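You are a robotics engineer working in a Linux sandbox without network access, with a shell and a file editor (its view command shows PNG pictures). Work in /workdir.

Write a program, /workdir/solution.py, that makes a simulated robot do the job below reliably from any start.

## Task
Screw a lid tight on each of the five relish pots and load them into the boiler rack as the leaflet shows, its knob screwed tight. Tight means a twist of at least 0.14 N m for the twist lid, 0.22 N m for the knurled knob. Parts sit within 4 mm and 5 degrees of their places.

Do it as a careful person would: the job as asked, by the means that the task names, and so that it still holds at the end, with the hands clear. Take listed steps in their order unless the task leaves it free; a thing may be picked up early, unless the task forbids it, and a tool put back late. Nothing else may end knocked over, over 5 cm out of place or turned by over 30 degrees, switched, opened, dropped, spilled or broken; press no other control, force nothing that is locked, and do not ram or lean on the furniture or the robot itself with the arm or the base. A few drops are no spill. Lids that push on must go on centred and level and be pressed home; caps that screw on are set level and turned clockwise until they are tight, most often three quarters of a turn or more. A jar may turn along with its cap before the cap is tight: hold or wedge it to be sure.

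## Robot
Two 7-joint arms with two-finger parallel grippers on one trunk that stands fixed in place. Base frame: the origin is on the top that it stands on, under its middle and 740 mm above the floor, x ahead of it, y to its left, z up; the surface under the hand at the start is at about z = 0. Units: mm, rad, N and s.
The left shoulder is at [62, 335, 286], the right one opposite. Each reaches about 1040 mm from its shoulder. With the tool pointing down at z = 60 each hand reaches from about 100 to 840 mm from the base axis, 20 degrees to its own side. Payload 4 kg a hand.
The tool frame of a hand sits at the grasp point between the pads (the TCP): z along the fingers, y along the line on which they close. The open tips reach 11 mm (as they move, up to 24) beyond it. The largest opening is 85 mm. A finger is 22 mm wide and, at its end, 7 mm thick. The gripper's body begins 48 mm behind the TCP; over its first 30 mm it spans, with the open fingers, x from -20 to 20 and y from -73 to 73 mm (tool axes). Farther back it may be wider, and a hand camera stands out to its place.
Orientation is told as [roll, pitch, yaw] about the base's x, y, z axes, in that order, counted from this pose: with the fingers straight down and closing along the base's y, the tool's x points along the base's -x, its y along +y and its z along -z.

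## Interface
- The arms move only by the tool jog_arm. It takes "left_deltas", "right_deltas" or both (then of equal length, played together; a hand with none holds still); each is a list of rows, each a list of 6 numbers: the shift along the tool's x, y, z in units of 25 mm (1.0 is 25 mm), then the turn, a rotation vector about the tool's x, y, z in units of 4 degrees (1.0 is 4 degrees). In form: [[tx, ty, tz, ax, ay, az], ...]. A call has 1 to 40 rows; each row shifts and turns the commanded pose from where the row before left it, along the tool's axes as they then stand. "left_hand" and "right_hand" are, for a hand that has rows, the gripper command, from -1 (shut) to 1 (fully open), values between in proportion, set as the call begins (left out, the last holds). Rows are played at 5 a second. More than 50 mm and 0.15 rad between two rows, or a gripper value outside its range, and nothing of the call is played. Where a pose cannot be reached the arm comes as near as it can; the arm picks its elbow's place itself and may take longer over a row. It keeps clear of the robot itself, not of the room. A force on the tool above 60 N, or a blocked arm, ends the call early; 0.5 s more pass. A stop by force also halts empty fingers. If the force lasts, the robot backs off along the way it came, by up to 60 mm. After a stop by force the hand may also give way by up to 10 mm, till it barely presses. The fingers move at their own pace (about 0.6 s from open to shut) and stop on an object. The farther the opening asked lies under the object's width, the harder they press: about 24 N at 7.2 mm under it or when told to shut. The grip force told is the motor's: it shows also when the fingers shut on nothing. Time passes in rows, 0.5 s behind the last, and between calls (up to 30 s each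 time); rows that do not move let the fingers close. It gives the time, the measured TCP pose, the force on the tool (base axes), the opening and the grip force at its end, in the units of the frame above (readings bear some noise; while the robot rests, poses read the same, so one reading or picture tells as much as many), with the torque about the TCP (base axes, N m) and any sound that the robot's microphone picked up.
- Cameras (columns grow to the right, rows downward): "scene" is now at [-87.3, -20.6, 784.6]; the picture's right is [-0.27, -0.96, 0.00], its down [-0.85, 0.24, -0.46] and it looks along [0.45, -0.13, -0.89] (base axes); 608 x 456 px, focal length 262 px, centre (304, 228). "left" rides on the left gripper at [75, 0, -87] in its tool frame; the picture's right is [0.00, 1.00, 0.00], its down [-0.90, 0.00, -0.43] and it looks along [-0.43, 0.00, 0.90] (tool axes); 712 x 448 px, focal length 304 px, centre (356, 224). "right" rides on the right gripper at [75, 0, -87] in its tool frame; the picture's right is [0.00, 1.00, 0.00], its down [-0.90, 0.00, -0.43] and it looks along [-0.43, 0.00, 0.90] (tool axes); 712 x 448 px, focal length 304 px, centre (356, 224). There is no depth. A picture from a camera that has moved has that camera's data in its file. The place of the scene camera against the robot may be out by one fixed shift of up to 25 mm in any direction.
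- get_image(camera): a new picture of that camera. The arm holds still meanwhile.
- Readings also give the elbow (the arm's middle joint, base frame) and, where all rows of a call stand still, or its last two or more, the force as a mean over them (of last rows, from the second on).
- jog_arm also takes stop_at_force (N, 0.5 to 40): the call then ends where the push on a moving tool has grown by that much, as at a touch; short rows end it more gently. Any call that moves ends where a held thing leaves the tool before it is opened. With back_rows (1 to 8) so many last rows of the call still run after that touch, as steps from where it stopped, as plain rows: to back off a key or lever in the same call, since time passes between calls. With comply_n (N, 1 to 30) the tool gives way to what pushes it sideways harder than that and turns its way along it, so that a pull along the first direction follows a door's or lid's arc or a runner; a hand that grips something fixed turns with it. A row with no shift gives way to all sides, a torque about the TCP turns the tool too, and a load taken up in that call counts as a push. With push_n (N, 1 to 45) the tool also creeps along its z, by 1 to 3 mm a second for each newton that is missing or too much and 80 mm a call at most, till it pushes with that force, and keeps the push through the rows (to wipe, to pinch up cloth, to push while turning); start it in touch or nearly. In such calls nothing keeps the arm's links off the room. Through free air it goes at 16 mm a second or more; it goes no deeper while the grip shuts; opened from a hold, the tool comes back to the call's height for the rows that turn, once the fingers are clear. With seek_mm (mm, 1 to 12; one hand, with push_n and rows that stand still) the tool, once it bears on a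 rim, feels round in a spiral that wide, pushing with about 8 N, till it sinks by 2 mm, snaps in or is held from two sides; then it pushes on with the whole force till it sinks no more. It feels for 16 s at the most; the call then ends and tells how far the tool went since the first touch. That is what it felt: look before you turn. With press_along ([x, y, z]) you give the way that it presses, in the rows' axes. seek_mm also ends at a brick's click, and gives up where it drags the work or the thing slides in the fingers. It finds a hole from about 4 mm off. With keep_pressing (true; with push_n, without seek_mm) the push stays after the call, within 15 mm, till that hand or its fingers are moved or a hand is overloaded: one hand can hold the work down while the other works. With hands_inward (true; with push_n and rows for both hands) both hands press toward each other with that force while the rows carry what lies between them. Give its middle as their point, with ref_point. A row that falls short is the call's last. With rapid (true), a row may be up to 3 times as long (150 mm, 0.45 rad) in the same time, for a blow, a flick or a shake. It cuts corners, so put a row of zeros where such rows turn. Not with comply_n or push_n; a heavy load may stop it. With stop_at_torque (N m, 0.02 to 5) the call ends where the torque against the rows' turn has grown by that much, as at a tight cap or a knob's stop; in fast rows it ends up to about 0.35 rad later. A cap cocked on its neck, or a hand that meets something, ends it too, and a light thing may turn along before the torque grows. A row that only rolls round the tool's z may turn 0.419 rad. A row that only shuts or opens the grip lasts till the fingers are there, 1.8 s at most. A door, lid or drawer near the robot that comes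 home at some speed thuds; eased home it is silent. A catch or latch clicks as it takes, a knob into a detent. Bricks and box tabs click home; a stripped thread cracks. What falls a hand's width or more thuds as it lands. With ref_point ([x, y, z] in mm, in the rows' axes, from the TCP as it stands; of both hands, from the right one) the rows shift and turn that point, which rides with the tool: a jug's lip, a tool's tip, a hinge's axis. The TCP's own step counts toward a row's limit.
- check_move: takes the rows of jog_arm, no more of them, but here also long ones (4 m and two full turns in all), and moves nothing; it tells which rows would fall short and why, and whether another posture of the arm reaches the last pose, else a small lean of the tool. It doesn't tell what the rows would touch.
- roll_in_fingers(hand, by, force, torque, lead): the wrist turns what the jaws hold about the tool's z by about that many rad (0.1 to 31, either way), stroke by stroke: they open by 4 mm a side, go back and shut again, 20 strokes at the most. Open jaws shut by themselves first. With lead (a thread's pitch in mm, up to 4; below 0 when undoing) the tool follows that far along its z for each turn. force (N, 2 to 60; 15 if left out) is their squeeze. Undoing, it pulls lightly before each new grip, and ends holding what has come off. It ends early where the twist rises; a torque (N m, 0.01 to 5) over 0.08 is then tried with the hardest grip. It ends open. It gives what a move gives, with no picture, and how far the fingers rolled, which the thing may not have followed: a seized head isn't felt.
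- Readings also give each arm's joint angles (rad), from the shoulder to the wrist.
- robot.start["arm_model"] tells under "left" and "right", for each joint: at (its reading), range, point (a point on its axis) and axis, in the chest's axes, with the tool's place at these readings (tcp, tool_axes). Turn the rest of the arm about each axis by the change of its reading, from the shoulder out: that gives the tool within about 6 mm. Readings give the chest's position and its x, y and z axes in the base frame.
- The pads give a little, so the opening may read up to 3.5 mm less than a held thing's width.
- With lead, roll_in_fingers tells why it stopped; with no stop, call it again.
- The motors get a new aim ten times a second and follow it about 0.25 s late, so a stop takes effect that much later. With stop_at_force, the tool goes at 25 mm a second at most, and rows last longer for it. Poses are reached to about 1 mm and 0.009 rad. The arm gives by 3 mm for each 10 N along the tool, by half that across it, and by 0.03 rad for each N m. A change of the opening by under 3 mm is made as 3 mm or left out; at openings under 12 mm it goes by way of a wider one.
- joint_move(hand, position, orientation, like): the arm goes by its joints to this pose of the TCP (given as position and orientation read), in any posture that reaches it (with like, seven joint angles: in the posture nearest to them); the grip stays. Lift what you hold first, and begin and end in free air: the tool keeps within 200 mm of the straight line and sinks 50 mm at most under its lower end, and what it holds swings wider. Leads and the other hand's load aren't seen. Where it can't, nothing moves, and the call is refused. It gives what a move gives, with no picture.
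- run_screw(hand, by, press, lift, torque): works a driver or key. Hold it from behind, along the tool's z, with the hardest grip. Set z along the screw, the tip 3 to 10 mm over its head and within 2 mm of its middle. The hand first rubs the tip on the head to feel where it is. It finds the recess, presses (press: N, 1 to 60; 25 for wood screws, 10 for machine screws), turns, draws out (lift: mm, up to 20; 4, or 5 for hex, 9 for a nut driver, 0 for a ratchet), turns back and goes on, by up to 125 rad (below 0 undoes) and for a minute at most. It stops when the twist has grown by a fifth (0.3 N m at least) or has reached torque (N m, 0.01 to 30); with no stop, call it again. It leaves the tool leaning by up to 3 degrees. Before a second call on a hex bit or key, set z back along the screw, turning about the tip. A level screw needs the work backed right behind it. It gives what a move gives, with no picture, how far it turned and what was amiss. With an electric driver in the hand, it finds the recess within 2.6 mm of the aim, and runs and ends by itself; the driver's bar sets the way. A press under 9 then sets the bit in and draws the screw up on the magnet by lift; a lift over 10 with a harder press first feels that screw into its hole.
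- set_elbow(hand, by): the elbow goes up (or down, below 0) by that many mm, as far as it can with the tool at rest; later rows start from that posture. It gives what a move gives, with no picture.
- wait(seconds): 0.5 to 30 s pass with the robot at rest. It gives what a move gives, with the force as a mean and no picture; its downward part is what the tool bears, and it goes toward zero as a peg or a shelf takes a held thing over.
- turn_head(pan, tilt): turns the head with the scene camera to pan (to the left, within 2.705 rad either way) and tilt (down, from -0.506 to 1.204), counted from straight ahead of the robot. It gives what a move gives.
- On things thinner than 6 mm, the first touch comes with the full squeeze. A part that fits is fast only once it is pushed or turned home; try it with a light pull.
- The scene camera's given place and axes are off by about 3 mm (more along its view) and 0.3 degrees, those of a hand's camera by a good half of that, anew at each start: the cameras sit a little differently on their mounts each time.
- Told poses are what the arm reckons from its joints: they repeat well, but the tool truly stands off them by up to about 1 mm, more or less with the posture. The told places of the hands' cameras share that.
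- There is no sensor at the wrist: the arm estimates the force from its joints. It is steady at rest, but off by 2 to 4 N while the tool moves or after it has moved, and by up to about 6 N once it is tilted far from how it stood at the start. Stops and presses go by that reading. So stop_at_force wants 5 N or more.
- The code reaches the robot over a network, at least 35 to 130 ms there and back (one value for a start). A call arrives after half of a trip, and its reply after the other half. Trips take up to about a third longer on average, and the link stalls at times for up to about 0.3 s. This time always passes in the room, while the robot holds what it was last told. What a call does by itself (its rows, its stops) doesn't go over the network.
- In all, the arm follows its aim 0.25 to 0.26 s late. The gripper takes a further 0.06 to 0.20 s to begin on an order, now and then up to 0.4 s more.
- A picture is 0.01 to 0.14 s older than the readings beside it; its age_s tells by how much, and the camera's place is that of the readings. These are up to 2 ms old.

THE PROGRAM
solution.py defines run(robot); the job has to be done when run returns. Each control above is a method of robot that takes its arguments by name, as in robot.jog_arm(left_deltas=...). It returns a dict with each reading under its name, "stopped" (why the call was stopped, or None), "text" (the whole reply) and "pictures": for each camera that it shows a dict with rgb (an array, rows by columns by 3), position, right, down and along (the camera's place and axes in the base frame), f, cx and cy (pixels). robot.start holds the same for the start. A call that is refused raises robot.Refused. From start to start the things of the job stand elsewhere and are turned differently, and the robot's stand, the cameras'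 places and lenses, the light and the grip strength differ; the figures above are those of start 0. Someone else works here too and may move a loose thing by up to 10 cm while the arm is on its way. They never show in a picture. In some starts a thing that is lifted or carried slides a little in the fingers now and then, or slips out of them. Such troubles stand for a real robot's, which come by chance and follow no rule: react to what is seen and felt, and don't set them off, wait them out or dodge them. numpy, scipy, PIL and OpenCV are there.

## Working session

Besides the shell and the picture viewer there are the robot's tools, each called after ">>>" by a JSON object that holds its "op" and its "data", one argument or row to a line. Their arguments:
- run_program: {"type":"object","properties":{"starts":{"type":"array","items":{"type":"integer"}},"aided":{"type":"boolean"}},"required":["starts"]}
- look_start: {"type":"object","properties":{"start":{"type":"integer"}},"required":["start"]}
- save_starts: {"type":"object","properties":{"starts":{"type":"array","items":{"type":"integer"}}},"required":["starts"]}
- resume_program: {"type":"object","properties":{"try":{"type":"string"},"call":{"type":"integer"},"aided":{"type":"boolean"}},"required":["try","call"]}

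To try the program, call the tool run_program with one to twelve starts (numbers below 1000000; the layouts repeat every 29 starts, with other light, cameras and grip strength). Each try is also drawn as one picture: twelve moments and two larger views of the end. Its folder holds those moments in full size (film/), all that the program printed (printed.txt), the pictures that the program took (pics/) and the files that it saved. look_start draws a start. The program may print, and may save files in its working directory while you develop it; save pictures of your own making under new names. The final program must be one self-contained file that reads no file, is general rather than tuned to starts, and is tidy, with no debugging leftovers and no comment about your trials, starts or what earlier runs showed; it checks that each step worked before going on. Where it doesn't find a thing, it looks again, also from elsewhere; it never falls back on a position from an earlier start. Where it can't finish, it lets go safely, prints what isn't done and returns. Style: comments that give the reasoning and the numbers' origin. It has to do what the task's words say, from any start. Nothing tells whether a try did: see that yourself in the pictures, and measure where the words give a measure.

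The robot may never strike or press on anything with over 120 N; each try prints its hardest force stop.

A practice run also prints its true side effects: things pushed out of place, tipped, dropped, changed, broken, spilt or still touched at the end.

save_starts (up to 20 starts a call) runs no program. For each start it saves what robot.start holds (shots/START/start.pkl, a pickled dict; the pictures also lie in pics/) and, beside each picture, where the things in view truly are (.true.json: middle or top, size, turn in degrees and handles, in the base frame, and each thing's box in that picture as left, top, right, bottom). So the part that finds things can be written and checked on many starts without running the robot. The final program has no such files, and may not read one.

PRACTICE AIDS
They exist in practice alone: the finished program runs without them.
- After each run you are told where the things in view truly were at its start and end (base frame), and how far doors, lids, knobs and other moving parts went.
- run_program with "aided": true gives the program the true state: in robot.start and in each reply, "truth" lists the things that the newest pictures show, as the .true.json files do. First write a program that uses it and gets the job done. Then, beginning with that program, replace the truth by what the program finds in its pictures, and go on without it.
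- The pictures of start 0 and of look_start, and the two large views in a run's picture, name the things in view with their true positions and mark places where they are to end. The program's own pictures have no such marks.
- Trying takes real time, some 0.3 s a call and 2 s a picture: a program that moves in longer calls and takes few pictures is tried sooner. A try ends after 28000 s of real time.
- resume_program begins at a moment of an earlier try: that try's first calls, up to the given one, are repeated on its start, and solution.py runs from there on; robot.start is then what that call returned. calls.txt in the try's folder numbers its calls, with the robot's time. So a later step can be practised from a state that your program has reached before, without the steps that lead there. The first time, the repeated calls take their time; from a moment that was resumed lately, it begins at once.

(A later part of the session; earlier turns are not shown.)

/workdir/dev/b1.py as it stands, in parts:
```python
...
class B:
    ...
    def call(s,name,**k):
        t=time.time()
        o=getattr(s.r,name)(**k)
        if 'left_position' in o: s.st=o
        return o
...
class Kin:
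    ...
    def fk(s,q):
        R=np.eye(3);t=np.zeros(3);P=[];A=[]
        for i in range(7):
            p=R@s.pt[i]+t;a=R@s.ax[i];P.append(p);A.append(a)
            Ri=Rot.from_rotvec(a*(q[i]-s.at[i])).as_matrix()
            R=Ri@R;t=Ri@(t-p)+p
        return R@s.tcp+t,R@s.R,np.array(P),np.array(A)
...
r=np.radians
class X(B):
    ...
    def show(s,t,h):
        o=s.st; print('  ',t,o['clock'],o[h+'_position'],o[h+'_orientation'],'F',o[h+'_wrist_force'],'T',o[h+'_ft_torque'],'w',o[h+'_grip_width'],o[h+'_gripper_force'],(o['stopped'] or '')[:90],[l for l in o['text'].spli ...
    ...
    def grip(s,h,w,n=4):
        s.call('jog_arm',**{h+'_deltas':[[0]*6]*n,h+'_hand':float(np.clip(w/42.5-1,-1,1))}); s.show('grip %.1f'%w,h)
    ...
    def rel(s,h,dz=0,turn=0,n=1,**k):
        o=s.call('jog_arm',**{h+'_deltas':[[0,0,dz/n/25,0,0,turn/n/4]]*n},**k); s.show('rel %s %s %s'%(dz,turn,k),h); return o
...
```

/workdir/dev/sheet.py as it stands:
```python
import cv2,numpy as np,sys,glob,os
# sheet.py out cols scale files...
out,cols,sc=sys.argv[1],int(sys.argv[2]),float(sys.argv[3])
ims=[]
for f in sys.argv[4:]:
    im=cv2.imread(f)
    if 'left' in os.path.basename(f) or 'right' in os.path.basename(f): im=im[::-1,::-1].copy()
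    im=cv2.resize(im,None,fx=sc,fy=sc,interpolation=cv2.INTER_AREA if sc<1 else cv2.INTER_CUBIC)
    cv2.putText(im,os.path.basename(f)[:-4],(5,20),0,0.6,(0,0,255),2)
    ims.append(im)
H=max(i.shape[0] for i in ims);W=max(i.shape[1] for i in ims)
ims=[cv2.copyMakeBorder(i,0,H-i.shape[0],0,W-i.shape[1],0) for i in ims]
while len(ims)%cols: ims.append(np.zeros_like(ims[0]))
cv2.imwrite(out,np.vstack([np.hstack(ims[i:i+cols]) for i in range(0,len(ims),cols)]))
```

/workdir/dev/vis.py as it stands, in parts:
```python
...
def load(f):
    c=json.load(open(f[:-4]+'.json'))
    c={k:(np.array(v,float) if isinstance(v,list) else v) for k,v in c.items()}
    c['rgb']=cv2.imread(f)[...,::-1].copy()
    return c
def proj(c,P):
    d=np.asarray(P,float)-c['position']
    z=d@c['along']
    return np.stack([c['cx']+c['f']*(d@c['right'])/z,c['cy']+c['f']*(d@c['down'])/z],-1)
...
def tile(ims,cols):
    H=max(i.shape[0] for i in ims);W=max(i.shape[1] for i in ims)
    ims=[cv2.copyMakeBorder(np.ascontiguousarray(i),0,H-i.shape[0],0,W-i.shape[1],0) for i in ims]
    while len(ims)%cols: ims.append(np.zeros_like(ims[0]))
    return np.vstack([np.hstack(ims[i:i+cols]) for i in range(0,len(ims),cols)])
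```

```bash
cd /workdir && head -42 runs/014_start27/printed.txt | cut -c1-230; ls runs/014_start27/pics | grep png | tr '\n' ' '; tail -8 runs/014_start27/calls.txt
```

```text
[275. -17.] [464. 392.]
   grip 45.0 187.2 [463.6, 392.0, 160.3] [-0.004, 0.004, -3.002] F [-1.5, -0.2, 2.7] T [0.24, -0.13, 0.0] w 45.5 0.0  ['heard: thud']
go left [464. 392.  50.] err [ 0.1 -0.2 -0.8] [-0.23 -0.17  0.07] None t 188.4 F [-1.0, -0.8, 2.1] T [0.26, -0.11, 0.05] w 45.5 0.1
   fine 190.8 [464.2, 392.2, 50.8] [0.004, -0.002, -3.002] F [-0.3, -0.7, 1.5] T [0.12, -0.14, -0.1] w 45.5 0.0  []
go left [464. 392.  29.] err [ 0.   0.5 -0.4] [ 0.29 -0.12 -0.44] None t 191.7 F [0.3, 0.4, 1.9] T [0.08, 0.11, 0.0] w 45.5 0.0
   grip 0.0 193.9 [464.0, 392.4, 28.7] [-0.004, 0.0, -2.993] F [0.6, 0.6, 1.9] T [0.03, 0.15, 0.03] w 26.0 41.7  []
go left [464. 392. 160.] err [-0.1 -1.  -0.1] [0.11 0.29 0.07] None t 195.3 F [1.4, -1.5, -0.8] T [0.4, 0.18, 0.08] w 26.0 41.6
       clamp disc [465.0, 391.0, 140.0] 21.0 0 [131.0, 150.0]
go left [275. -17. 160.] err [-0.8  1.6  0.2] [-0.11  0.23 -0.23] None t 199.2 F [-0.9, 1.6, -0.5] T [-0.15, -0.19, -0.01] w 26.0 42.2
       clamp disc [275.0, -16.0, 141.0] -45.0 0 [131.0, 150.0]
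go left [275. -17. 134.] err [ 0.3 -0.1  0.7] [ 0.12 -0.17  0.4 ] None t 201.0 F [-1.4, -1.1, 0.2] T [0.28, -0.15, -0.04] w 26.0 41.4
   fine 203.4 [274.2, -17.7, 133.8] [0.002, 0.003, 2.117] F [-1.5, -0.5, -0.2] T [0.23, -0.07, -0.07] w 26.0 41.1  []
       clamp disc [275.0, -18.0, 114.0] -45.0 0 [105.0, 124.0]
   rel 40 0 {'stop_at_force': 6} 205.1 [274.7, -18.0, 131.1] [0.002, 0.003, 2.117] F [0.0, 0.4, -0.5] T [0.11, 0.17, -0.23] w 26.0 41.4 stopped in row 5 (left hand): the force on the tool changed by as much as was asked; the c []
       boiler rack [275.0, -17.0, 52.0] -98.0 0 [0.0, 103.0]
       clamp disc [275.0, -19.0, 111.0] -45.0 0 [102.0, 121.0]
   grip 45.0 207.1 [274.7, -17.6, 129.7] [0.002, 0.003, 2.117] F [-0.2, -0.7, -0.6] T [0.09, 0.15, -0.18] w 45.5 0.1  []
go left [275. -17. 200.] err [ 0.4 -0.3  1.1] [-0.29 -0.17 -0.12] None t 208.3 F [-0.6, -1.3, 0.5] T [0.27, 0.22, -0.03] w 45.5 0.1
       boiler rack [275.0, -17.0, 52.0] -98.0 0 [0.0, 103.0]
       clamp disc [275.0, -17.0, 84.0] -45.0 0 [75.0, 93.0]
go left [350. 335. 250.] err [ 0.5 -0.7  0.2] [0.4  0.4  0.32] None t 211.8 F [-0.5, -1.5, -0.5] T [0.2, 0.02, -0.15] w 45.5 0.1
go right [ 431. -108.  150.] err [-0.3 -0.1 -0.2] [ 0.17 -0.17  0.11] None t 214.0 F [-0.5, -0.6, 0.4] T [0.13, 0.01, 0.11] w 60.7 0.0
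   grip 55.0 215.7 [430.6, -107.8, 149.7] [-0.005, 0.0, -2.592] F [0.4, -0.8, -0.3] T [0.13, 0.2, 0.1] w 54.8 0.0  []
go right [ 431. -108.   60.] err [ 0.5 -0.6  0.6] [-0.11 -0.23 -0.01] None t 217.6 F [0.3, -0.3, -1.0] T [0.2, 0.05, 0.32] w 54.8 0.0
   fine 220.0 [431.0, -107.8, 60.5] [0.0, 0.007, -2.59] F [-0.5, 0.2, 0.2] T [0.02, -0.1, 0.16] w 54.8 0.0  []
go right [ 431. -108.   38.] err [-0.1  0.  -0.4] [-0.11 -0.23 -0.01] None t 220.8 F [-0.3, -0.7, -0.6] T [0.25, -0.03, 0.23] w 54.8 0.0
   grip 0.0 223.1 [430.6, -108.0, 37.9] [0.002, -0.004, -2.59] F [-0.9, -0.2, 0.3] T [0.18, -0.13, 0.22] w 36.1 41.7  []
go right [ 431. -108.  180.] err [ 0.2 -0.1 -0.7] [ 0.    0.17 -0.01] None t 225.4 F [-1.3, 0.4, -0.4] T [0.03, -0.15, 0.24] w 36.1 41.5
       knurled knob [431.0, -108.0, 158.0] 165.0 0 [141.0, 175.0]
go right [275. -17. 180.] err [-0.9 -0.7 -0.2] [-0.   -0.11 -0.11] None t 227.2 F [-0.2, -0.1, -0.6] T [0.15, -0.06, 0.22] w 36.1 41.8
go right [275. -17. 146.] err [0.  0.3 0.2] [-0.11  0.29 -0.11] None t 228.4 F [-1.1, -0.8, -0.7] T [0.19, -0.04, 0.18] w 36.1 41.9
   fine 230.7 [275.3, -17.1, 146.2] [-0.005, -0.002, -2.161] F [0.6, -1.1, -1.2] T [0.26, 0.17, 0.21] w 36.1 41.7  []
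       knurled knob [275.0, -17.0, 125.0] -170.0 0 [108.0, 141.0]
   rel 20 0 {'stop_at_force': 6} 233.2 [275.5, -17.0, 138.6] [-0.003, -0.002, -2.161] F [1.7, -0.6, 0.5] T [0.22, 0.29, 0.19] w 36.1 41.8 stopped in row 8 (right hand): the force on the tool changed by as much as was asked; the  [
       boiler rack [275.0, -17.0, 52.0] -98.0 0 [0.0, 103.0]
       knurled knob [275.0, -17.0, 117.0] -170.0 0 [101.0, 134.0]
   rel 0 90 {'push_n': 5} 236.3 [275.1, -16.0, 138.4] [-0.005, -0.004, 2.552] F [-0.9, 0.2, 7.5] T [0.17, 0.0, 0.33] w 36.1 42.0  []
       knurled knob [275.0, -17.0, 117.0] 100.0 0 [100.0, 133.0]
   roll 300.8 [275.3, -16.2, 137.7] [0.003, -0.008, 0.286] F [0.6, -1.1, 0.8] T [0.19, 0.1, 0.05] w 52.4 0.1  ['fingers rolled: 14.835', 'strokes: 6']
       boiler rack [275.0, -17.0, 52.0] -98.0 0 [0.0, 103.0]
       knurled knob [275.0, -17.0, 114.0] -30.0 0 [97.0, 130.0]
   roll 344.1 [275.4, -16.6, 137.3] [-0.015, 0.009, -2.857] F [-0.3, -0.3, 1.5] T [0.21, 0.05, 0.22] w 53.7 0.0  ['fingers rolled: 6.283', 'strokes: 4']
165_scene.png 166_scene.png 167_scene.png 175_left.png 178_left.png 182_left.png 184_left.png 188_left.png 190_scene.png 200_right.png 202_right.png 206_right.png 208_right.png 218_right.png 171 233.2 s jog_arm
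172 233.3 s get_image
173 236.3 s jog_arm
174 300.8 s roll_in_fingers
175 344.1 s roll_in_fingers
176 380.5 s roll_in_fingers
177 402.8 s roll_in_fingers
178 402.9 s get_image
```

```bash
cd /workdir && cat dev/b1.py > solution.py; cat >> solution.py <<'EOF'
def run(robot):
    b=X(robot); h='right'
    def near(names=('knurled knob','boiler rack','clamp disc')):
        print('      ',[(t['name'][:4],t['centre'],t['yaw']) for t in b.st['truth'] if t['name'] in names],b.st['right_joint angles'])
    robot.get_image(camera=h)
    b.call('wait',seconds=0.5); near()
    b.grip(h,47,3)
    b.rel(h,turn=-210,n=9); near()
    for i in range(11):
        b.grip(h,0,3)
        o=b.rel(h,turn=240,n=20,stop_at_torque=0.3); near()
        if o['stopped']: 
            print(o['text'][-500:]); break
        b.grip(h,47,3)
        b.rel(h,turn=-240,n=10); b.rel(h,dz=0.8)
    b.call('wait',seconds=0.5); b.show('w',h)
    for i in range(5):
        o=b.rel(h,turn=3,n=2); near()
    b.grip(h,47,3); near()
EOF
```

```text
(no output)
```

>>> {"op": "resume_program", "data": {
  "try": "runs/014_start27",
  "call": 173,
  "aided": true
}}

```text
start 27: the program ran to its end; ended at 366 s after 53 calls; force stops 0; side effects: none; picture: runs/015_start27/film.png
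truly, at the start (base frame, mm): boiler rack middle [275.0, -17.0, 52.0], turned -97.0 degrees; ring divider middle [444.0, -432.0, 26.0], turned 129.0 degrees; relish pot middle [382.0, 208.0, 34.0], turned -89.0 degrees; relish pot middle [263.0, 148.0, 34.0], turned -80.0 degrees; relish pot middle [160.0, 308.0, 34.0], turned 108.0 degrees; relish pot middle [294.0, 292.0, 34.0], turned 100.0 degrees; relish pot middle [495.0, 245.0, 34.0], turned -122.0 degrees; clamp disc middle [464.0, 392.0, 9.0], turned 25.0 degrees; twist lid middle [225.0, -339.0, 6.0], turned 179.0 degrees; twist lid middle [149.0, -273.0, 6.0], turned -85.0 degrees; twist lid middle [263.0, -180.0, 6.0], turned -108.0 degrees; twist lid middle [400.0, -199.0, 6.0], turned -76.0 degrees; twist lid middle [96.0, -73.0, 6.0], turned -108.0 degrees; knurled knob middle [431.0, -108.0, 17.0], turned 166.0 degrees; leaflet middle [638.0, -30.0, 133.0], turned -94.0 degrees
truly, at the end (base frame, mm): boiler rack middle [275.0, -17.0, 52.0], turned -98.0 degrees; ring divider middle [273.0, -12.0, 30.0], turned -160.0 degrees; relish pot middle [256.0, 36.0, 38.0], turned -137.0 degrees; relish pot middle [219.0, -19.0, 38.0], turned -140.0 degrees; relish pot middle [160.0, 308.0, 34.0], turned 108.0 degrees; relish pot middle [294.0, 292.0, 34.0], turned 100.0 degrees; relish pot middle [495.0, 245.0, 34.0], turned -122.0 degrees; clamp disc middle [275.0, -17.0, 84.0], turned -46.0 degrees; twist lid middle [225.0, -339.0, 6.0], turned 179.0 degrees; twist lid middle [149.0, -273.0, 6.0], turned -85.0 degrees; twist lid middle [219.0, -19.0, 69.0], turned 138.0 degrees; twist lid middle [400.0, -199.0, 6.0], turned -76.0 degrees; twist lid middle [96.0, -73.0, 6.0], turned -108.0 degrees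; knurled knob middle [275.0, -17.0, 110.0], turned 171.0 degrees; leaflet middle [638.0, -30.0, 133.0], turned -94.0 degrees
45.0), ('knur', [275.0, -17.0, 110.0], -179.0)] [0.155, 0.899, -1.379, 1.958, 0.972, 1.189, -1.67]

right_ft_torque: [0.25, 0.0, -0.18]
right_grip_width: 35.6
right_gripper_force: 41.5
right_joint angles: [0.155, 0.899, -1.379, 1.958, 0.972, 1.189, -1.67]
right_elbow: [383.2, -290.1, 552.1]
right joints allow a turn about the tool's z of: [3.491, -5.061]
chest position: [-0.0, 0.1, 285.8]
chest axes: [[1.0, 0.0, 0.0], [0.0, 1.0, 0.0], [0.0, 0.0, 1.0]]
head pan, tilt: [-0.033, 1.119]
stopped in row 15 (right hand): the torque grew by the amount asked; the commanded pose is now the measured one
   w 359.2 [275.0, -16.8, 130.6] [0.0, -0.005, -2.875] F [-1.2, -3.0, 1.0] T [0.81, -0.09, 0.26] w 35.6 41.8  []
   rel 0 3 {} 360.3 [275.0, -16.5, 130.3] [0.0, -0.005, -2.908] F [-0.9, 0.1, 0.0] T [0.04, -0.25, 0.63] w 35.6 42.1  []
       [('boil', [275.0, -17.0, 52.0], -98.0), ('clam', [275.0, -17.0, 84.0], -45.0), ('knur', [275.0, -17.0, 110.0], 179.0)] [0.157, 0.894, -1.372, 1.958, 0.967, 1.182, -1.688]
   rel 0 3 {} 361.4 [274.9, -16.6, 130.3] [0.0, -0.005, -2.958] F [0.2, -1.7, -0.5] T [0.46, 0.03, 0.75] w 35.2 42.0  []
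       [('boil', [275.0, -17.0, 52.0], -98.0), ('clam', [275.0, -17.0, 84.0], -45.0), ('knur', [275.0, -17.0, 110.0], 177.0)] [0.157, 0.894, -1.374, 1.958, 0.967, 1.182, -1.738]
   rel 0 3 {} 362.4 [274.8, -16.6, 130.3] [0.0, -0.005, -3.005] F [-0.8, -0.5, 0.5] T [0.11, -0.07, 0.88] w 35.2 41.7  []
       [('boil', [275.0, -17.0, 52.0], -98.0), ('clam', [275.0, -17.0, 84.0], -46.0), ('knur', [275.0, -17.0, 110.0], 176.0)] [0.159, 0.883, -1.361, 1.96, 0.958, 1.169, -1.778]
   rel 0 3 {} 363.4 [274.6, -16.6, 130.3] [0.0, -0.005, -3.059] F [0.2, -1.3, 0.3] T [0.13, 0.01, 0.85] w 35.2 41.9  []
       [('boil', [275.0, -17.0, 52.0], -98.0), ('clam', [275.0, -17.0, 84.0], -46.0), ('knur', [275.0, -17.0, 110.0], 174.0)] [0.161, 0.873, -1.347, 1.96, 0.948, 1.157, -1.822]
   rel 0 3 {} 364.4 [274.5, -16.5, 130.3] [0.0, -0.005, -3.112] F [0.2, -0.6, 1.8] T [0.09, 0.02, 1.07] w 35.2 41.5  []
       [('boil', [275.0, -17.0, 52.0], -98.0), ('clam', [275.0, -17.0, 84.0], -46.0), ('knur', [275.0, -17.0, 110.0], 171.0)] [0.164, 0.862, -1.335, 1.96, 0.937, 1.145, -1.866]
   grip 47.0 365.9 [275.5, -16.6, 130.3] [0.0, -0.005, -3.131] F [-1.1, -0.5, 1.6] T [0.12, -0.04, 0.3] w 46.9 0.0  []
       [('boil', [275.0, -17.0, 52.0], -98.0), ('clam', [275.0, -17.0, 84.0], -46.0), ('knur', [275.0, -17.0, 110.0], 171.0)] [0.164, 0.859, -1.33, 1.958, 0.935, 1.143, -1.878]
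```

```bash
cd /workdir && grep -v grip runs/015_start27/printed.txt | head -44 | cut -c1-200
```

```text
       [('boil', [275.0, -17.0, 52.0], -98.0), ('clam', [275.0, -17.0, 84.0], -45.0), ('knur', [275.0, -17.0, 117.0], 100.0)] [1.593, 0.496, 0.874, 2.005, -0.506, 0.864, -1.03]
   rel 0 -210 {} 243.5 [274.8, -17.0, 136.9] [0.0, 0.004, -0.068] F [-0.3, -0.4, -0.5] T [0.18, 0.0, 0.15] w 47.3 0.0  []
       [('boil', [275.0, -17.0, 52.0], -98.0), ('clam', [275.0, -17.0, 84.0], -45.0), ('knur', [275.0, -17.0, 117.0], 100.0)] [0.145, 0.908, -1.414, 1.953, 0.974, 1.216, 1.138]
   rel 0 240 {'stop_at_torque': 0.3} 252.9 [275.3, -16.6, 137.4] [-0.004, -0.003, 2.021] F [2.0, -0.8, 0.5] T [0.34, 0.01, 0.19] w 35.6 41.8  []
       [('boil', [275.0, -17.0, 52.0], -98.0), ('clam', [275.0, -17.0, 84.0], -45.0), ('knur', [275.0, -17.0, 116.0], -141.0)] [0.717, 0.421, -0.328, 1.976, 0.187, 0.77, -2.272]
   rel 0 -240 {} 258.4 [275.1, -17.1, 138.4] [0.004, 0.009, -0.061] F [-0.1, 1.2, 1.9] T [-0.15, 0.02, 0.15] w 46.9 0.0  []
   rel 0.8 0 {} 259.2 [274.6, -17.2, 136.8] [0.0, 0.007, -0.065] F [-0.6, -0.3, 0.7] T [0.1, 0.06, 0.16] w 46.9 0.1  []
   rel 0 240 {'stop_at_torque': 0.3} 265.7 [275.4, -16.8, 136.4] [0.0, -0.002, 2.026] F [1.9, 0.1, -0.7] T [0.15, 0.15, 0.2] w 36.1 41.9  []
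       [('boil', [275.0, -17.0, 52.0], -98.0), ('clam', [275.0, -17.0, 84.0], -45.0), ('knur', [275.0, -17.0, 115.0], -20.0)] [0.372, 0.55, -0.84, 1.963, 0.536, 0.864, -2.613]
   rel 0 -240 {} 271.6 [274.8, -17.4, 136.7] [0.003, 0.007, -0.064] F [0.7, -1.7, 0.0] T [0.38, 0.1, 0.15] w 47.3 0.1  []
   rel 0.8 0 {} 272.5 [274.9, -17.6, 135.7] [0.003, 0.007, -0.068] F [-0.6, -0.6, -1.0] T [0.18, -0.22, 0.22] w 47.3 0.2  []
   rel 0 240 {'stop_at_torque': 0.3} 279.0 [275.4, -16.6, 135.0] [0.002, -0.002, 2.024] F [-2.2, 0.0, 0.7] T [0.16, -0.2, 0.29] w 35.6 41.5  []
       [('boil', [275.0, -17.0, 52.0], -98.0), ('clam', [275.0, -17.0, 84.0], -45.0), ('knur', [275.0, -17.0, 114.0], 100.0)] [0.342, 0.574, -0.892, 1.962, 0.576, 0.881, -2.655]
   rel 0 -240 {} 284.8 [275.0, -16.5, 135.7] [0.003, 0.0, -0.064] F [0.8, -0.5, 1.2] T [0.17, 0.17, 0.27] w 46.9 0.1  []
   rel 0.8 0 {} 285.6 [274.7, -17.3, 134.7] [0.002, -0.002, -0.068] F [0.0, -1.2, -0.3] T [0.29, -0.03, 0.35] w 46.9 0.1  []
   rel 0 240 {'stop_at_torque': 0.3} 291.9 [275.1, -16.6, 134.1] [0.002, -0.002, 2.03] F [0.0, -0.1, 0.8] T [-0.04, 0.0, 0.17] w 35.2 41.8  []
       [('boil', [275.0, -17.0, 52.0], -98.0), ('clam', [275.0, -17.0, 84.0], -45.0), ('knur', [275.0, -17.0, 114.0], -140.0)] [0.319, 0.595, -0.934, 1.962, 0.613, 0.897, -2.684]
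   rel 0 -240 {} 297.8 [275.0, -17.2, 135.0] [0.004, 0.007, -0.063] F [-1.4, -0.4, -0.9] T [0.11, -0.14, 0.3] w 46.9 0.0  []
   rel 0.8 0 {} 298.6 [274.9, -17.0, 133.9] [0.002, 0.005, -0.068] F [-1.8, -0.9, 0.3] T [0.21, -0.23, 0.22] w 46.9 0.0  []
   rel 0 240 {'stop_at_torque': 0.3} 304.7 [275.1, -16.6, 133.3] [0.002, -0.004, 2.025] F [0.6, 0.1, 0.0] T [0.15, 0.15, 0.19] w 36.1 41.8  []
       [('boil', [275.0, -17.0, 52.0], -98.0), ('clam', [275.0, -17.0, 84.0], -45.0), ('knur', [275.0, -17.0, 113.0], -20.0)] [0.298, 0.616, -0.972, 1.963, 0.646, 0.909, -2.723]
   rel 0 -240 {} 310.6 [274.7, -17.2, 134.1] [0.005, 0.008, -0.065] F [0.5, -1.3, 0.4] T [0.26, 0.0, 0.24] w 47.3 0.1  []
   rel 0.8 0 {} 311.4 [274.8, -17.2, 133.2] [0.005, 0.007, -0.068] F [-0.1, -0.5, -0.1] T [0.08, -0.09, 0.26] w 47.3 0.1  []
   rel 0 240 {'stop_at_torque': 0.3} 317.7 [275.2, -16.6, 132.5] [0.002, 0.0, 2.03] F [1.0, -0.7, 1.1] T [0.3, 0.26, 0.12] w 35.6 41.7  []
       [('boil', [275.0, -17.0, 52.0], -98.0), ('clam', [275.0, -17.0, 84.0], -45.0), ('knur', [275.0, -17.0, 112.0], 100.0)] [0.279, 0.641, -1.016, 1.96, 0.682, 0.934, -2.756]
   rel 0 -240 {} 323.5 [274.6, -17.4, 133.9] [0.003, 0.004, -0.063] F [0.2, -1.4, -0.2] T [0.2, 0.07, 0.09] w 46.9 0.1  []
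   rel 0.8 0 {} 324.3 [274.5, -17.4, 132.5] [0.004, 0.004, -0.067] F [-0.1, -0.7, 1.1] T [0.05, 0.03, 0.07] w 46.9 0.0  []
   rel 0 240 {'stop_at_torque': 0.3} 333.0 [275.3, -17.0, 132.4] [0.002, -0.002, 2.026] F [-0.1, -0.6, -0.8] T [0.22, -0.11, 0.12] w 35.6 41.9  []
       [('boil', [275.0, -17.0, 52.0], -98.0), ('clam', [275.0, -17.0, 84.0], -45.0), ('knur', [275.0, -17.0, 111.0], -140.0)] [0.271, 0.648, -1.028, 1.962, 0.693, 0.935, -2.768]
   rel 0 -240 {} 339.1 [274.7, -17.2, 132.7] [0.004, 0.0, -0.063] F [-0.8, -0.6, 1.6] T [0.2, 0.02, 0.23] w 46.9 0.0  []
   rel 0.8 0 {} 339.9 [274.7, -17.5, 132.0] [0.002, 0.0, -0.068] F [-0.6, -1.0, 0.8] T [0.27, 0.12, 0.27] w 46.9 0.0  []
   rel 0 240 {'stop_at_torque': 0.3} 346.2 [275.2, -16.5, 131.1] [0.004, -0.002, 2.028] F [-0.1, 0.7, 1.5] T [0.13, 0.03, 0.05] w 36.1 41.8  []
       [('boil', [275.0, -17.0, 52.0], -98.0), ('clam', [275.0, -17.0, 84.0], -45.0), ('knur', [275.0, -17.0, 110.0], -20.0)] [0.264, 0.66, -1.044, 1.962, 0.707, 0.944, -2.779]
   rel 0 -240 {} 352.0 [274.9, -17.1, 131.7] [0.003, 0.005, -0.066] F [-0.5, 0.2, 0.7] T [0.0, -0.03, 0.24] w 47.3 0.1  []
   rel 0.8 0 {} 352.9 [274.8, -17.3, 130.9] [0.002, 0.003, -0.072] F [-0.6, 0.7, 0.4] T [-0.03, 0.03, 0.23] w 47.3 0.1  []
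   rel 0 240 {'stop_at_torque': 0.3} 358.1 [275.0, -16.8, 130.5] [0.0, -0.005, -2.883] F [-0.3, -2.0, 0.7] T [0.25, 0.0, -0.18] w 35.6 41.5 stopped in row 15 (right hand): the torque grew by the amoun
       [('boil', [275.0, -17.0, 52.0], -98.0), ('clam', [275.0, -17.0, 84.0], -45.0), ('knur', [275.0, -17.0, 110.0], -179.0)] [0.155, 0.899, -1.379, 1.958, 0.972, 1.189, -1.67]

right_ft_torque: [0.25, 0.0, -0.18]
right_joint angles: [0.155, 0.899, -1.379, 1.958, 0.972, 1.189, -1.67]
right_elbow: [383.2, -290.1, 552.1]
right joints allow a turn about the tool's z of: [3.491, -5.061]
chest position: [-0.0, 0.1, 285.8]
chest axes: [[1.0, 0.0, 0.0], [0.0, 1.0, 0.0], [0.0, 0.0, 1.0]]
```

```bash
cd /workdir && cat > dev/ikfit.py <<'EOF'
import pickle,numpy as np
exec(open('dev/b1.py').read())
d=pickle.load(open('shots/27/start.pkl','rb'))
print(json.dumps(d['arm_model']['right']))
K=Kin(d['arm_model']['right'],np.array([0,0,285.8]))
def track(q,p,R,n,W=np.ones(7),k=0,q0=None):
    q=np.array(q,float); p0,R_0,_,_=K.fk(q)
    for i in range(1,n+1):
        pt=p0+(p-p0)*i/n; Rt=R(i/n,R_0)
        for it in range(4):
            t,Rq,P,A=K.fk(q)
            e=np.r_[(pt-t)/1000,Rot.from_matrix(Rt@Rq.T).as_rotvec()]
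            J=np.vstack([np.cross(A,t-P).T/1000,A.T])*W
            q+=W*(np.linalg.pinv(J)@e)
    return q
def turn(q,a,**k):
    p=K.fk(np.array(q))[0]
    return track(q,p,lambda s,R:R@Rot.from_rotvec([0,0,r(a)*s]).as_matrix(),40,**k)
np.set_printoptions(precision=3,suppress=True)
q=[1.593, 0.496, 0.874, 2.005, -0.506, 0.864, -1.03]
print(turn(q,-210),'real [0.145, 0.908, -1.414, 1.953, 0.974, 1.216, 1.138]')
q=[0.145, 0.908, -1.414, 1.953, 0.974, 1.216, 1.138]
print(turn(q,240),'real [0.717, 0.421, -0.328, 1.976, 0.187, 0.77, -2.272]')
q=[0.264, 0.66, -1.044, 1.962, 0.707, 0.944, -2.779]
print(turn(turn(q,-240),161),'real [0.155, 0.899, -1.379, 1.958, 0.972, 1.189, -1.67]')
EOF
python dev/ikfit.py
```

```text
{"at": [-0.22532, 0.29409, -0.8121, 1.56242, 0.21433, 1.37584, 2.53439], "range": [[-3.05433, 3.05433], [-2.19911, 2.19911], [-3.05433, 3.05433], [0.03491, 2.53073], [-3.05433, 3.05433], [-2.04204, 2.04204], [-3.05433, 3.05433]], "point": [[60.0, -330.0, -128.3], [58.8, -335.2, 0.0], [116.8, -355.1, 201.4], [172.9, -363.4, 404.1], [337.6, -241.5, 365.5], [422.9, -182.1, 345.3], [423.0, -181.5, 177.8]], "axis": [[0.0, 0.0, 1.0], [0.2235, 0.9747, 0.0], [-0.2825, 0.0648, -0.9571], [-0.5233, 0.8258, 0.2103], [-0.8063, -0.5597, 0.1914], [-0.57, 0.8217, 0.0015], [-0.0011, -0.0026, 1.0]], "slides": [false, false, false, false, false, false, false], "tcp": [423.2, -181.1, 35.8], "tool_axes": [[-1.0, 0.0007, -0.0011], [0.0007, 1.0, 0.0026], [0.0011, 0.0026, -1.0]]}
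[ 0.893  0.397 -0.093  1.98   0.048  0.761  2.061] real [0.145, 0.908, -1.414, 1.953, 0.974, 1.216, 1.138]
[ 0.701  0.427 -0.348  1.971  0.195  0.777 -2.277] real [0.717, 0.421, -0.328, 1.976, 0.187, 0.77, -2.272]
[ 0.156  0.89  -1.372  1.959  0.963  1.179 -1.654] real [0.155, 0.899, -1.379, 1.958, 0.972, 1.189, -1.67]
```

```bash
cd /workdir && python dev/sheet.py v/a.png 3 1 shots/{2,3,6,9,14,16,21,25,28}/pics/000_scene.png
```

```text
(no output)
```

View /workdir/v/a.png

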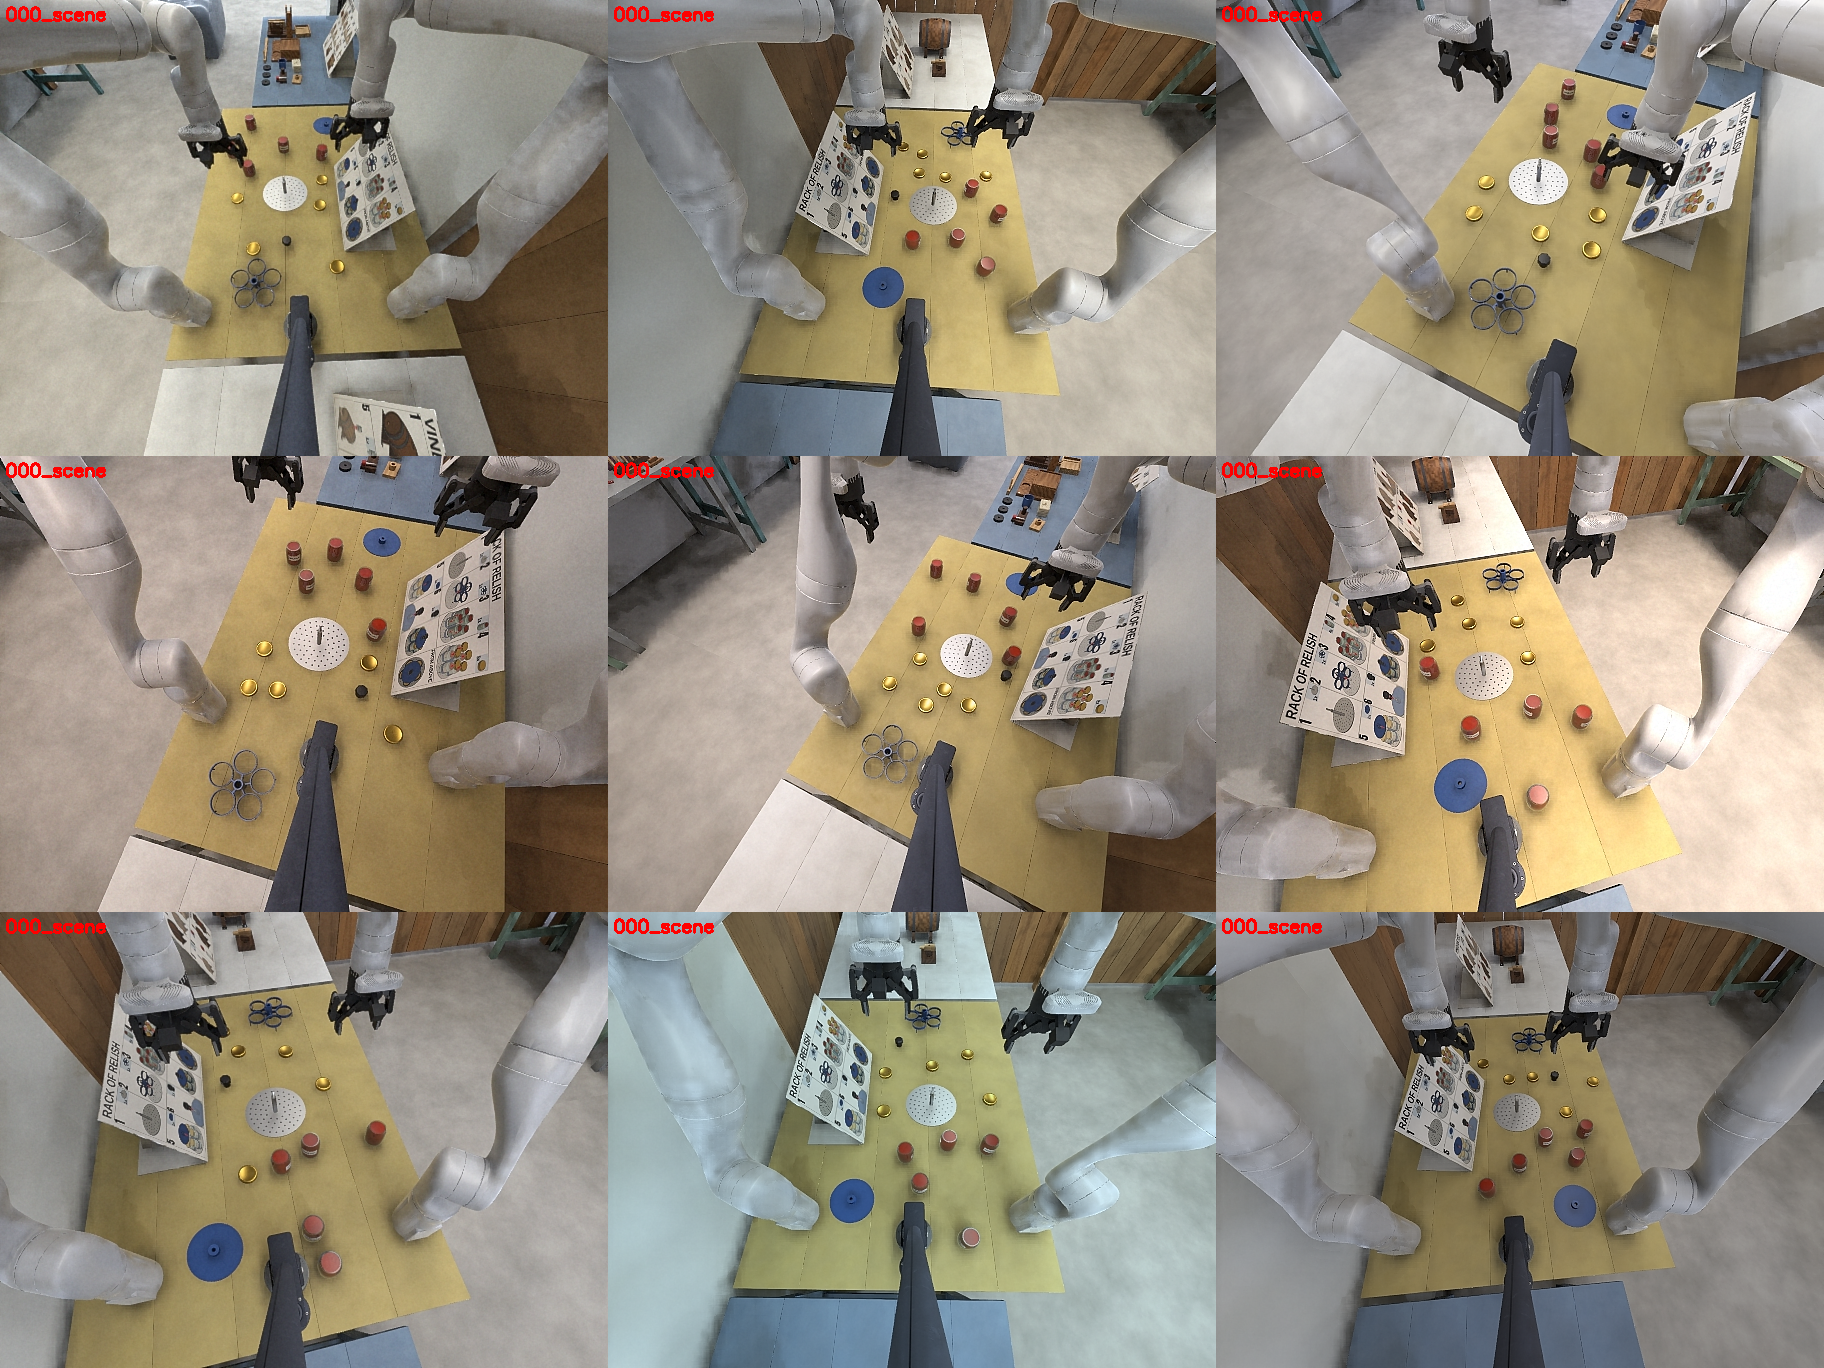

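```bash
cd /workdir && ls runs/011_start2 runs/011_start2/pics runs/014_start27/pics | head -50; cat runs/014_start27/pics/175_left.json; cat > dev/top.py <<'EOF'
import sys; sys.path.insert(0,'dev')
from vis import *
ims=[]
for s in [0,2,3,6,9,22]:
    c=load(f'shots/{s}/pics/000_scene.png')
    X,Y=np.meshgrid(np.arange(1300,-400,-3.),np.arange(900,-900,-3.),indexing='ij')
    P=np.stack([X,Y,0*X],-1); uv=(proj(c,P)-0.5).astype(np.float32)
    im=cv2.remap(c['rgb'][...,::-1].copy(),uv[...,0],uv[...,1],cv2.INTER_LINEAR)
    for x in range(-400,1300,100):
        for y in range(-900,900,100): cv2.circle(im,(int((900-y)/3),int((1300-x)/3)),2 if x and y else 3,(0,0,255) if x and y else (255,0,0),-1)
    for t in json.load(open(f'shots/{s}/pics/000_scene.true.json'))['things']:
        if t['name']=='leaflet':
            b=cv2.boxPoints(((t['centre'][0],t['centre'][1]),(420,193),t['yaw']))
            cv2.polylines(im,[np.stack([(900-b[:,1])/3,(1300-b[:,0])/3],1).astype(int)],True,(0,255,0))
    cv2.putText(im,str(s),(5,25),0,0.8,(0,0,255),2)
    ims.append(im)
cv2.imwrite('v/a.png',tile(ims,3))
EOF
python dev/top.py
```

```text
runs/011_start2:
calls.txt
film
film.png
pics
printed.txt
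solution.py

runs/011_start2/pics:
000_left.json
000_left.png
000_right.json
000_right.png
000_scene.json
000_scene.png

runs/014_start27/pics:
165_scene.json
165_scene.png
166_scene.json
166_scene.png
167_scene.json
167_scene.png
175_left.json
175_left.png
178_left.json
178_left.png
182_left.json
182_left.png
184_left.json
184_left.png
188_left.json
188_left.png
190_scene.json
190_scene.png
200_right.json
200_right.png
202_right.json
202_right.png
206_right.json
206_right.png
208_right.json
208_right.png
218_right.json
218_right.png
{"position": [538.2, 399.6, 246.6], "right": [0.14, -0.9901, -0.0035], "down": [-0.8953, -0.1281, 0.4266], "along": [-0.4229, -0.0566, -0.9044], "f": 304.2, "cx": 356.0, "cy": 224.0, "age_s": 0.098}
```

View /workdir/v/a.png

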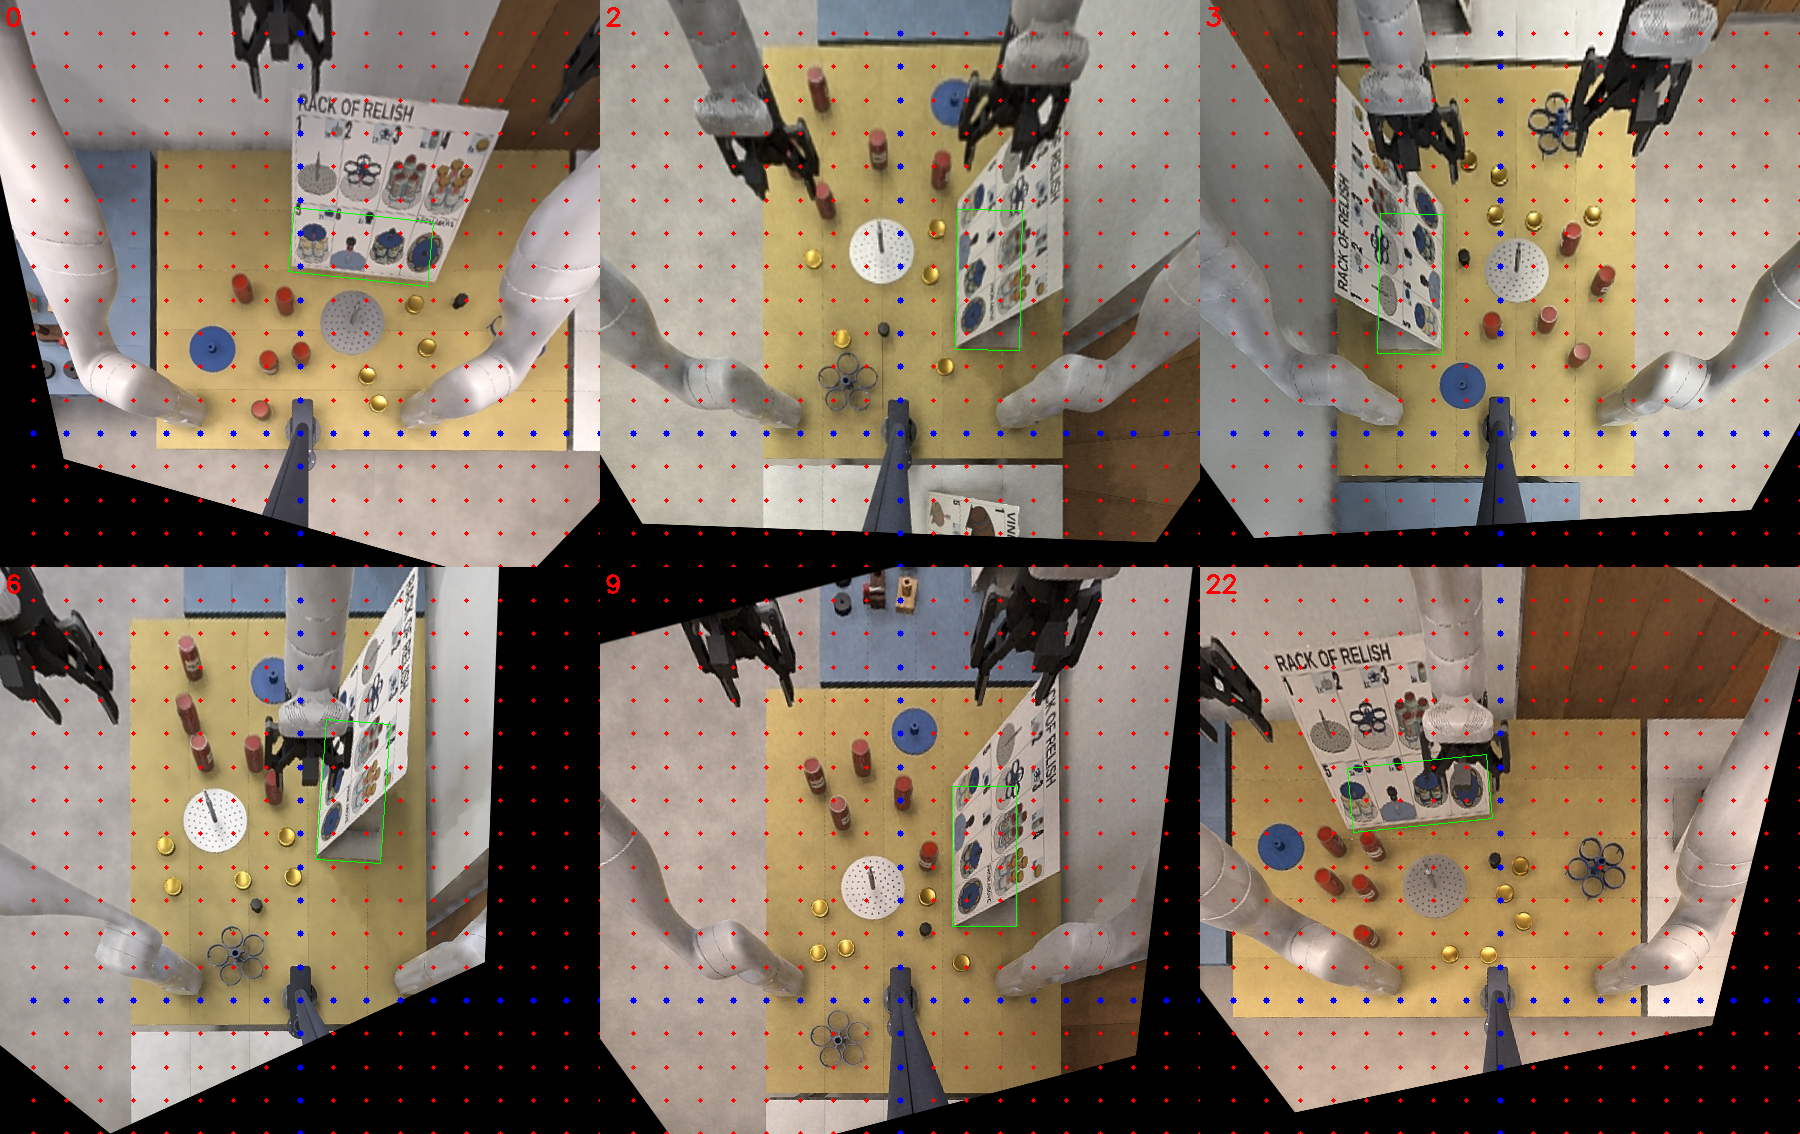

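```bash
cd /workdir && cat > dev/fing.py <<'EOF'
import sys; sys.path.insert(0,'dev')
from vis import *
ims=[]
for f in ['runs/013_start27/pics/154_left.png','runs/005_start0/pics/006_left.png']:
    c=load(f)
    c.update(position=np.array([75,0,-87.]),right=np.array([0,1.,0]),down=np.array([-0.9019,0,-0.4319]),along=np.array([-0.4319,0,0.9019]))
    sc=5
    Z,Y=np.meshgrid(np.arange(-80,40,1/sc),np.arange(-90,90,1/sc),indexing='ij')
    P=np.stack([0*Z+11,Y,Z],-1); uv=(proj(c,P)-0.5).astype(np.float32)
    im=cv2.remap(c['rgb'][...,::-1].copy(),uv[...,0],uv[...,1],cv2.INTER_CUBIC)
    im=(255*(im/255.)**0.55).astype(np.uint8)
    for z in range(-80,40,10):
        cv2.putText(im,str(z),(2,(z+80)*sc+4),0,0.45,(0,0,255))
        for y in range(-90,90,10): cv2.circle(im,((y+90)*sc,(z+80)*sc),2,(0,255,0) if y else (0,0,255),-1)
    ims.append(im)
cv2.imwrite('v/a.png',tile(ims,2))
EOF
python dev/fing.py
```

```text
(no output)
```

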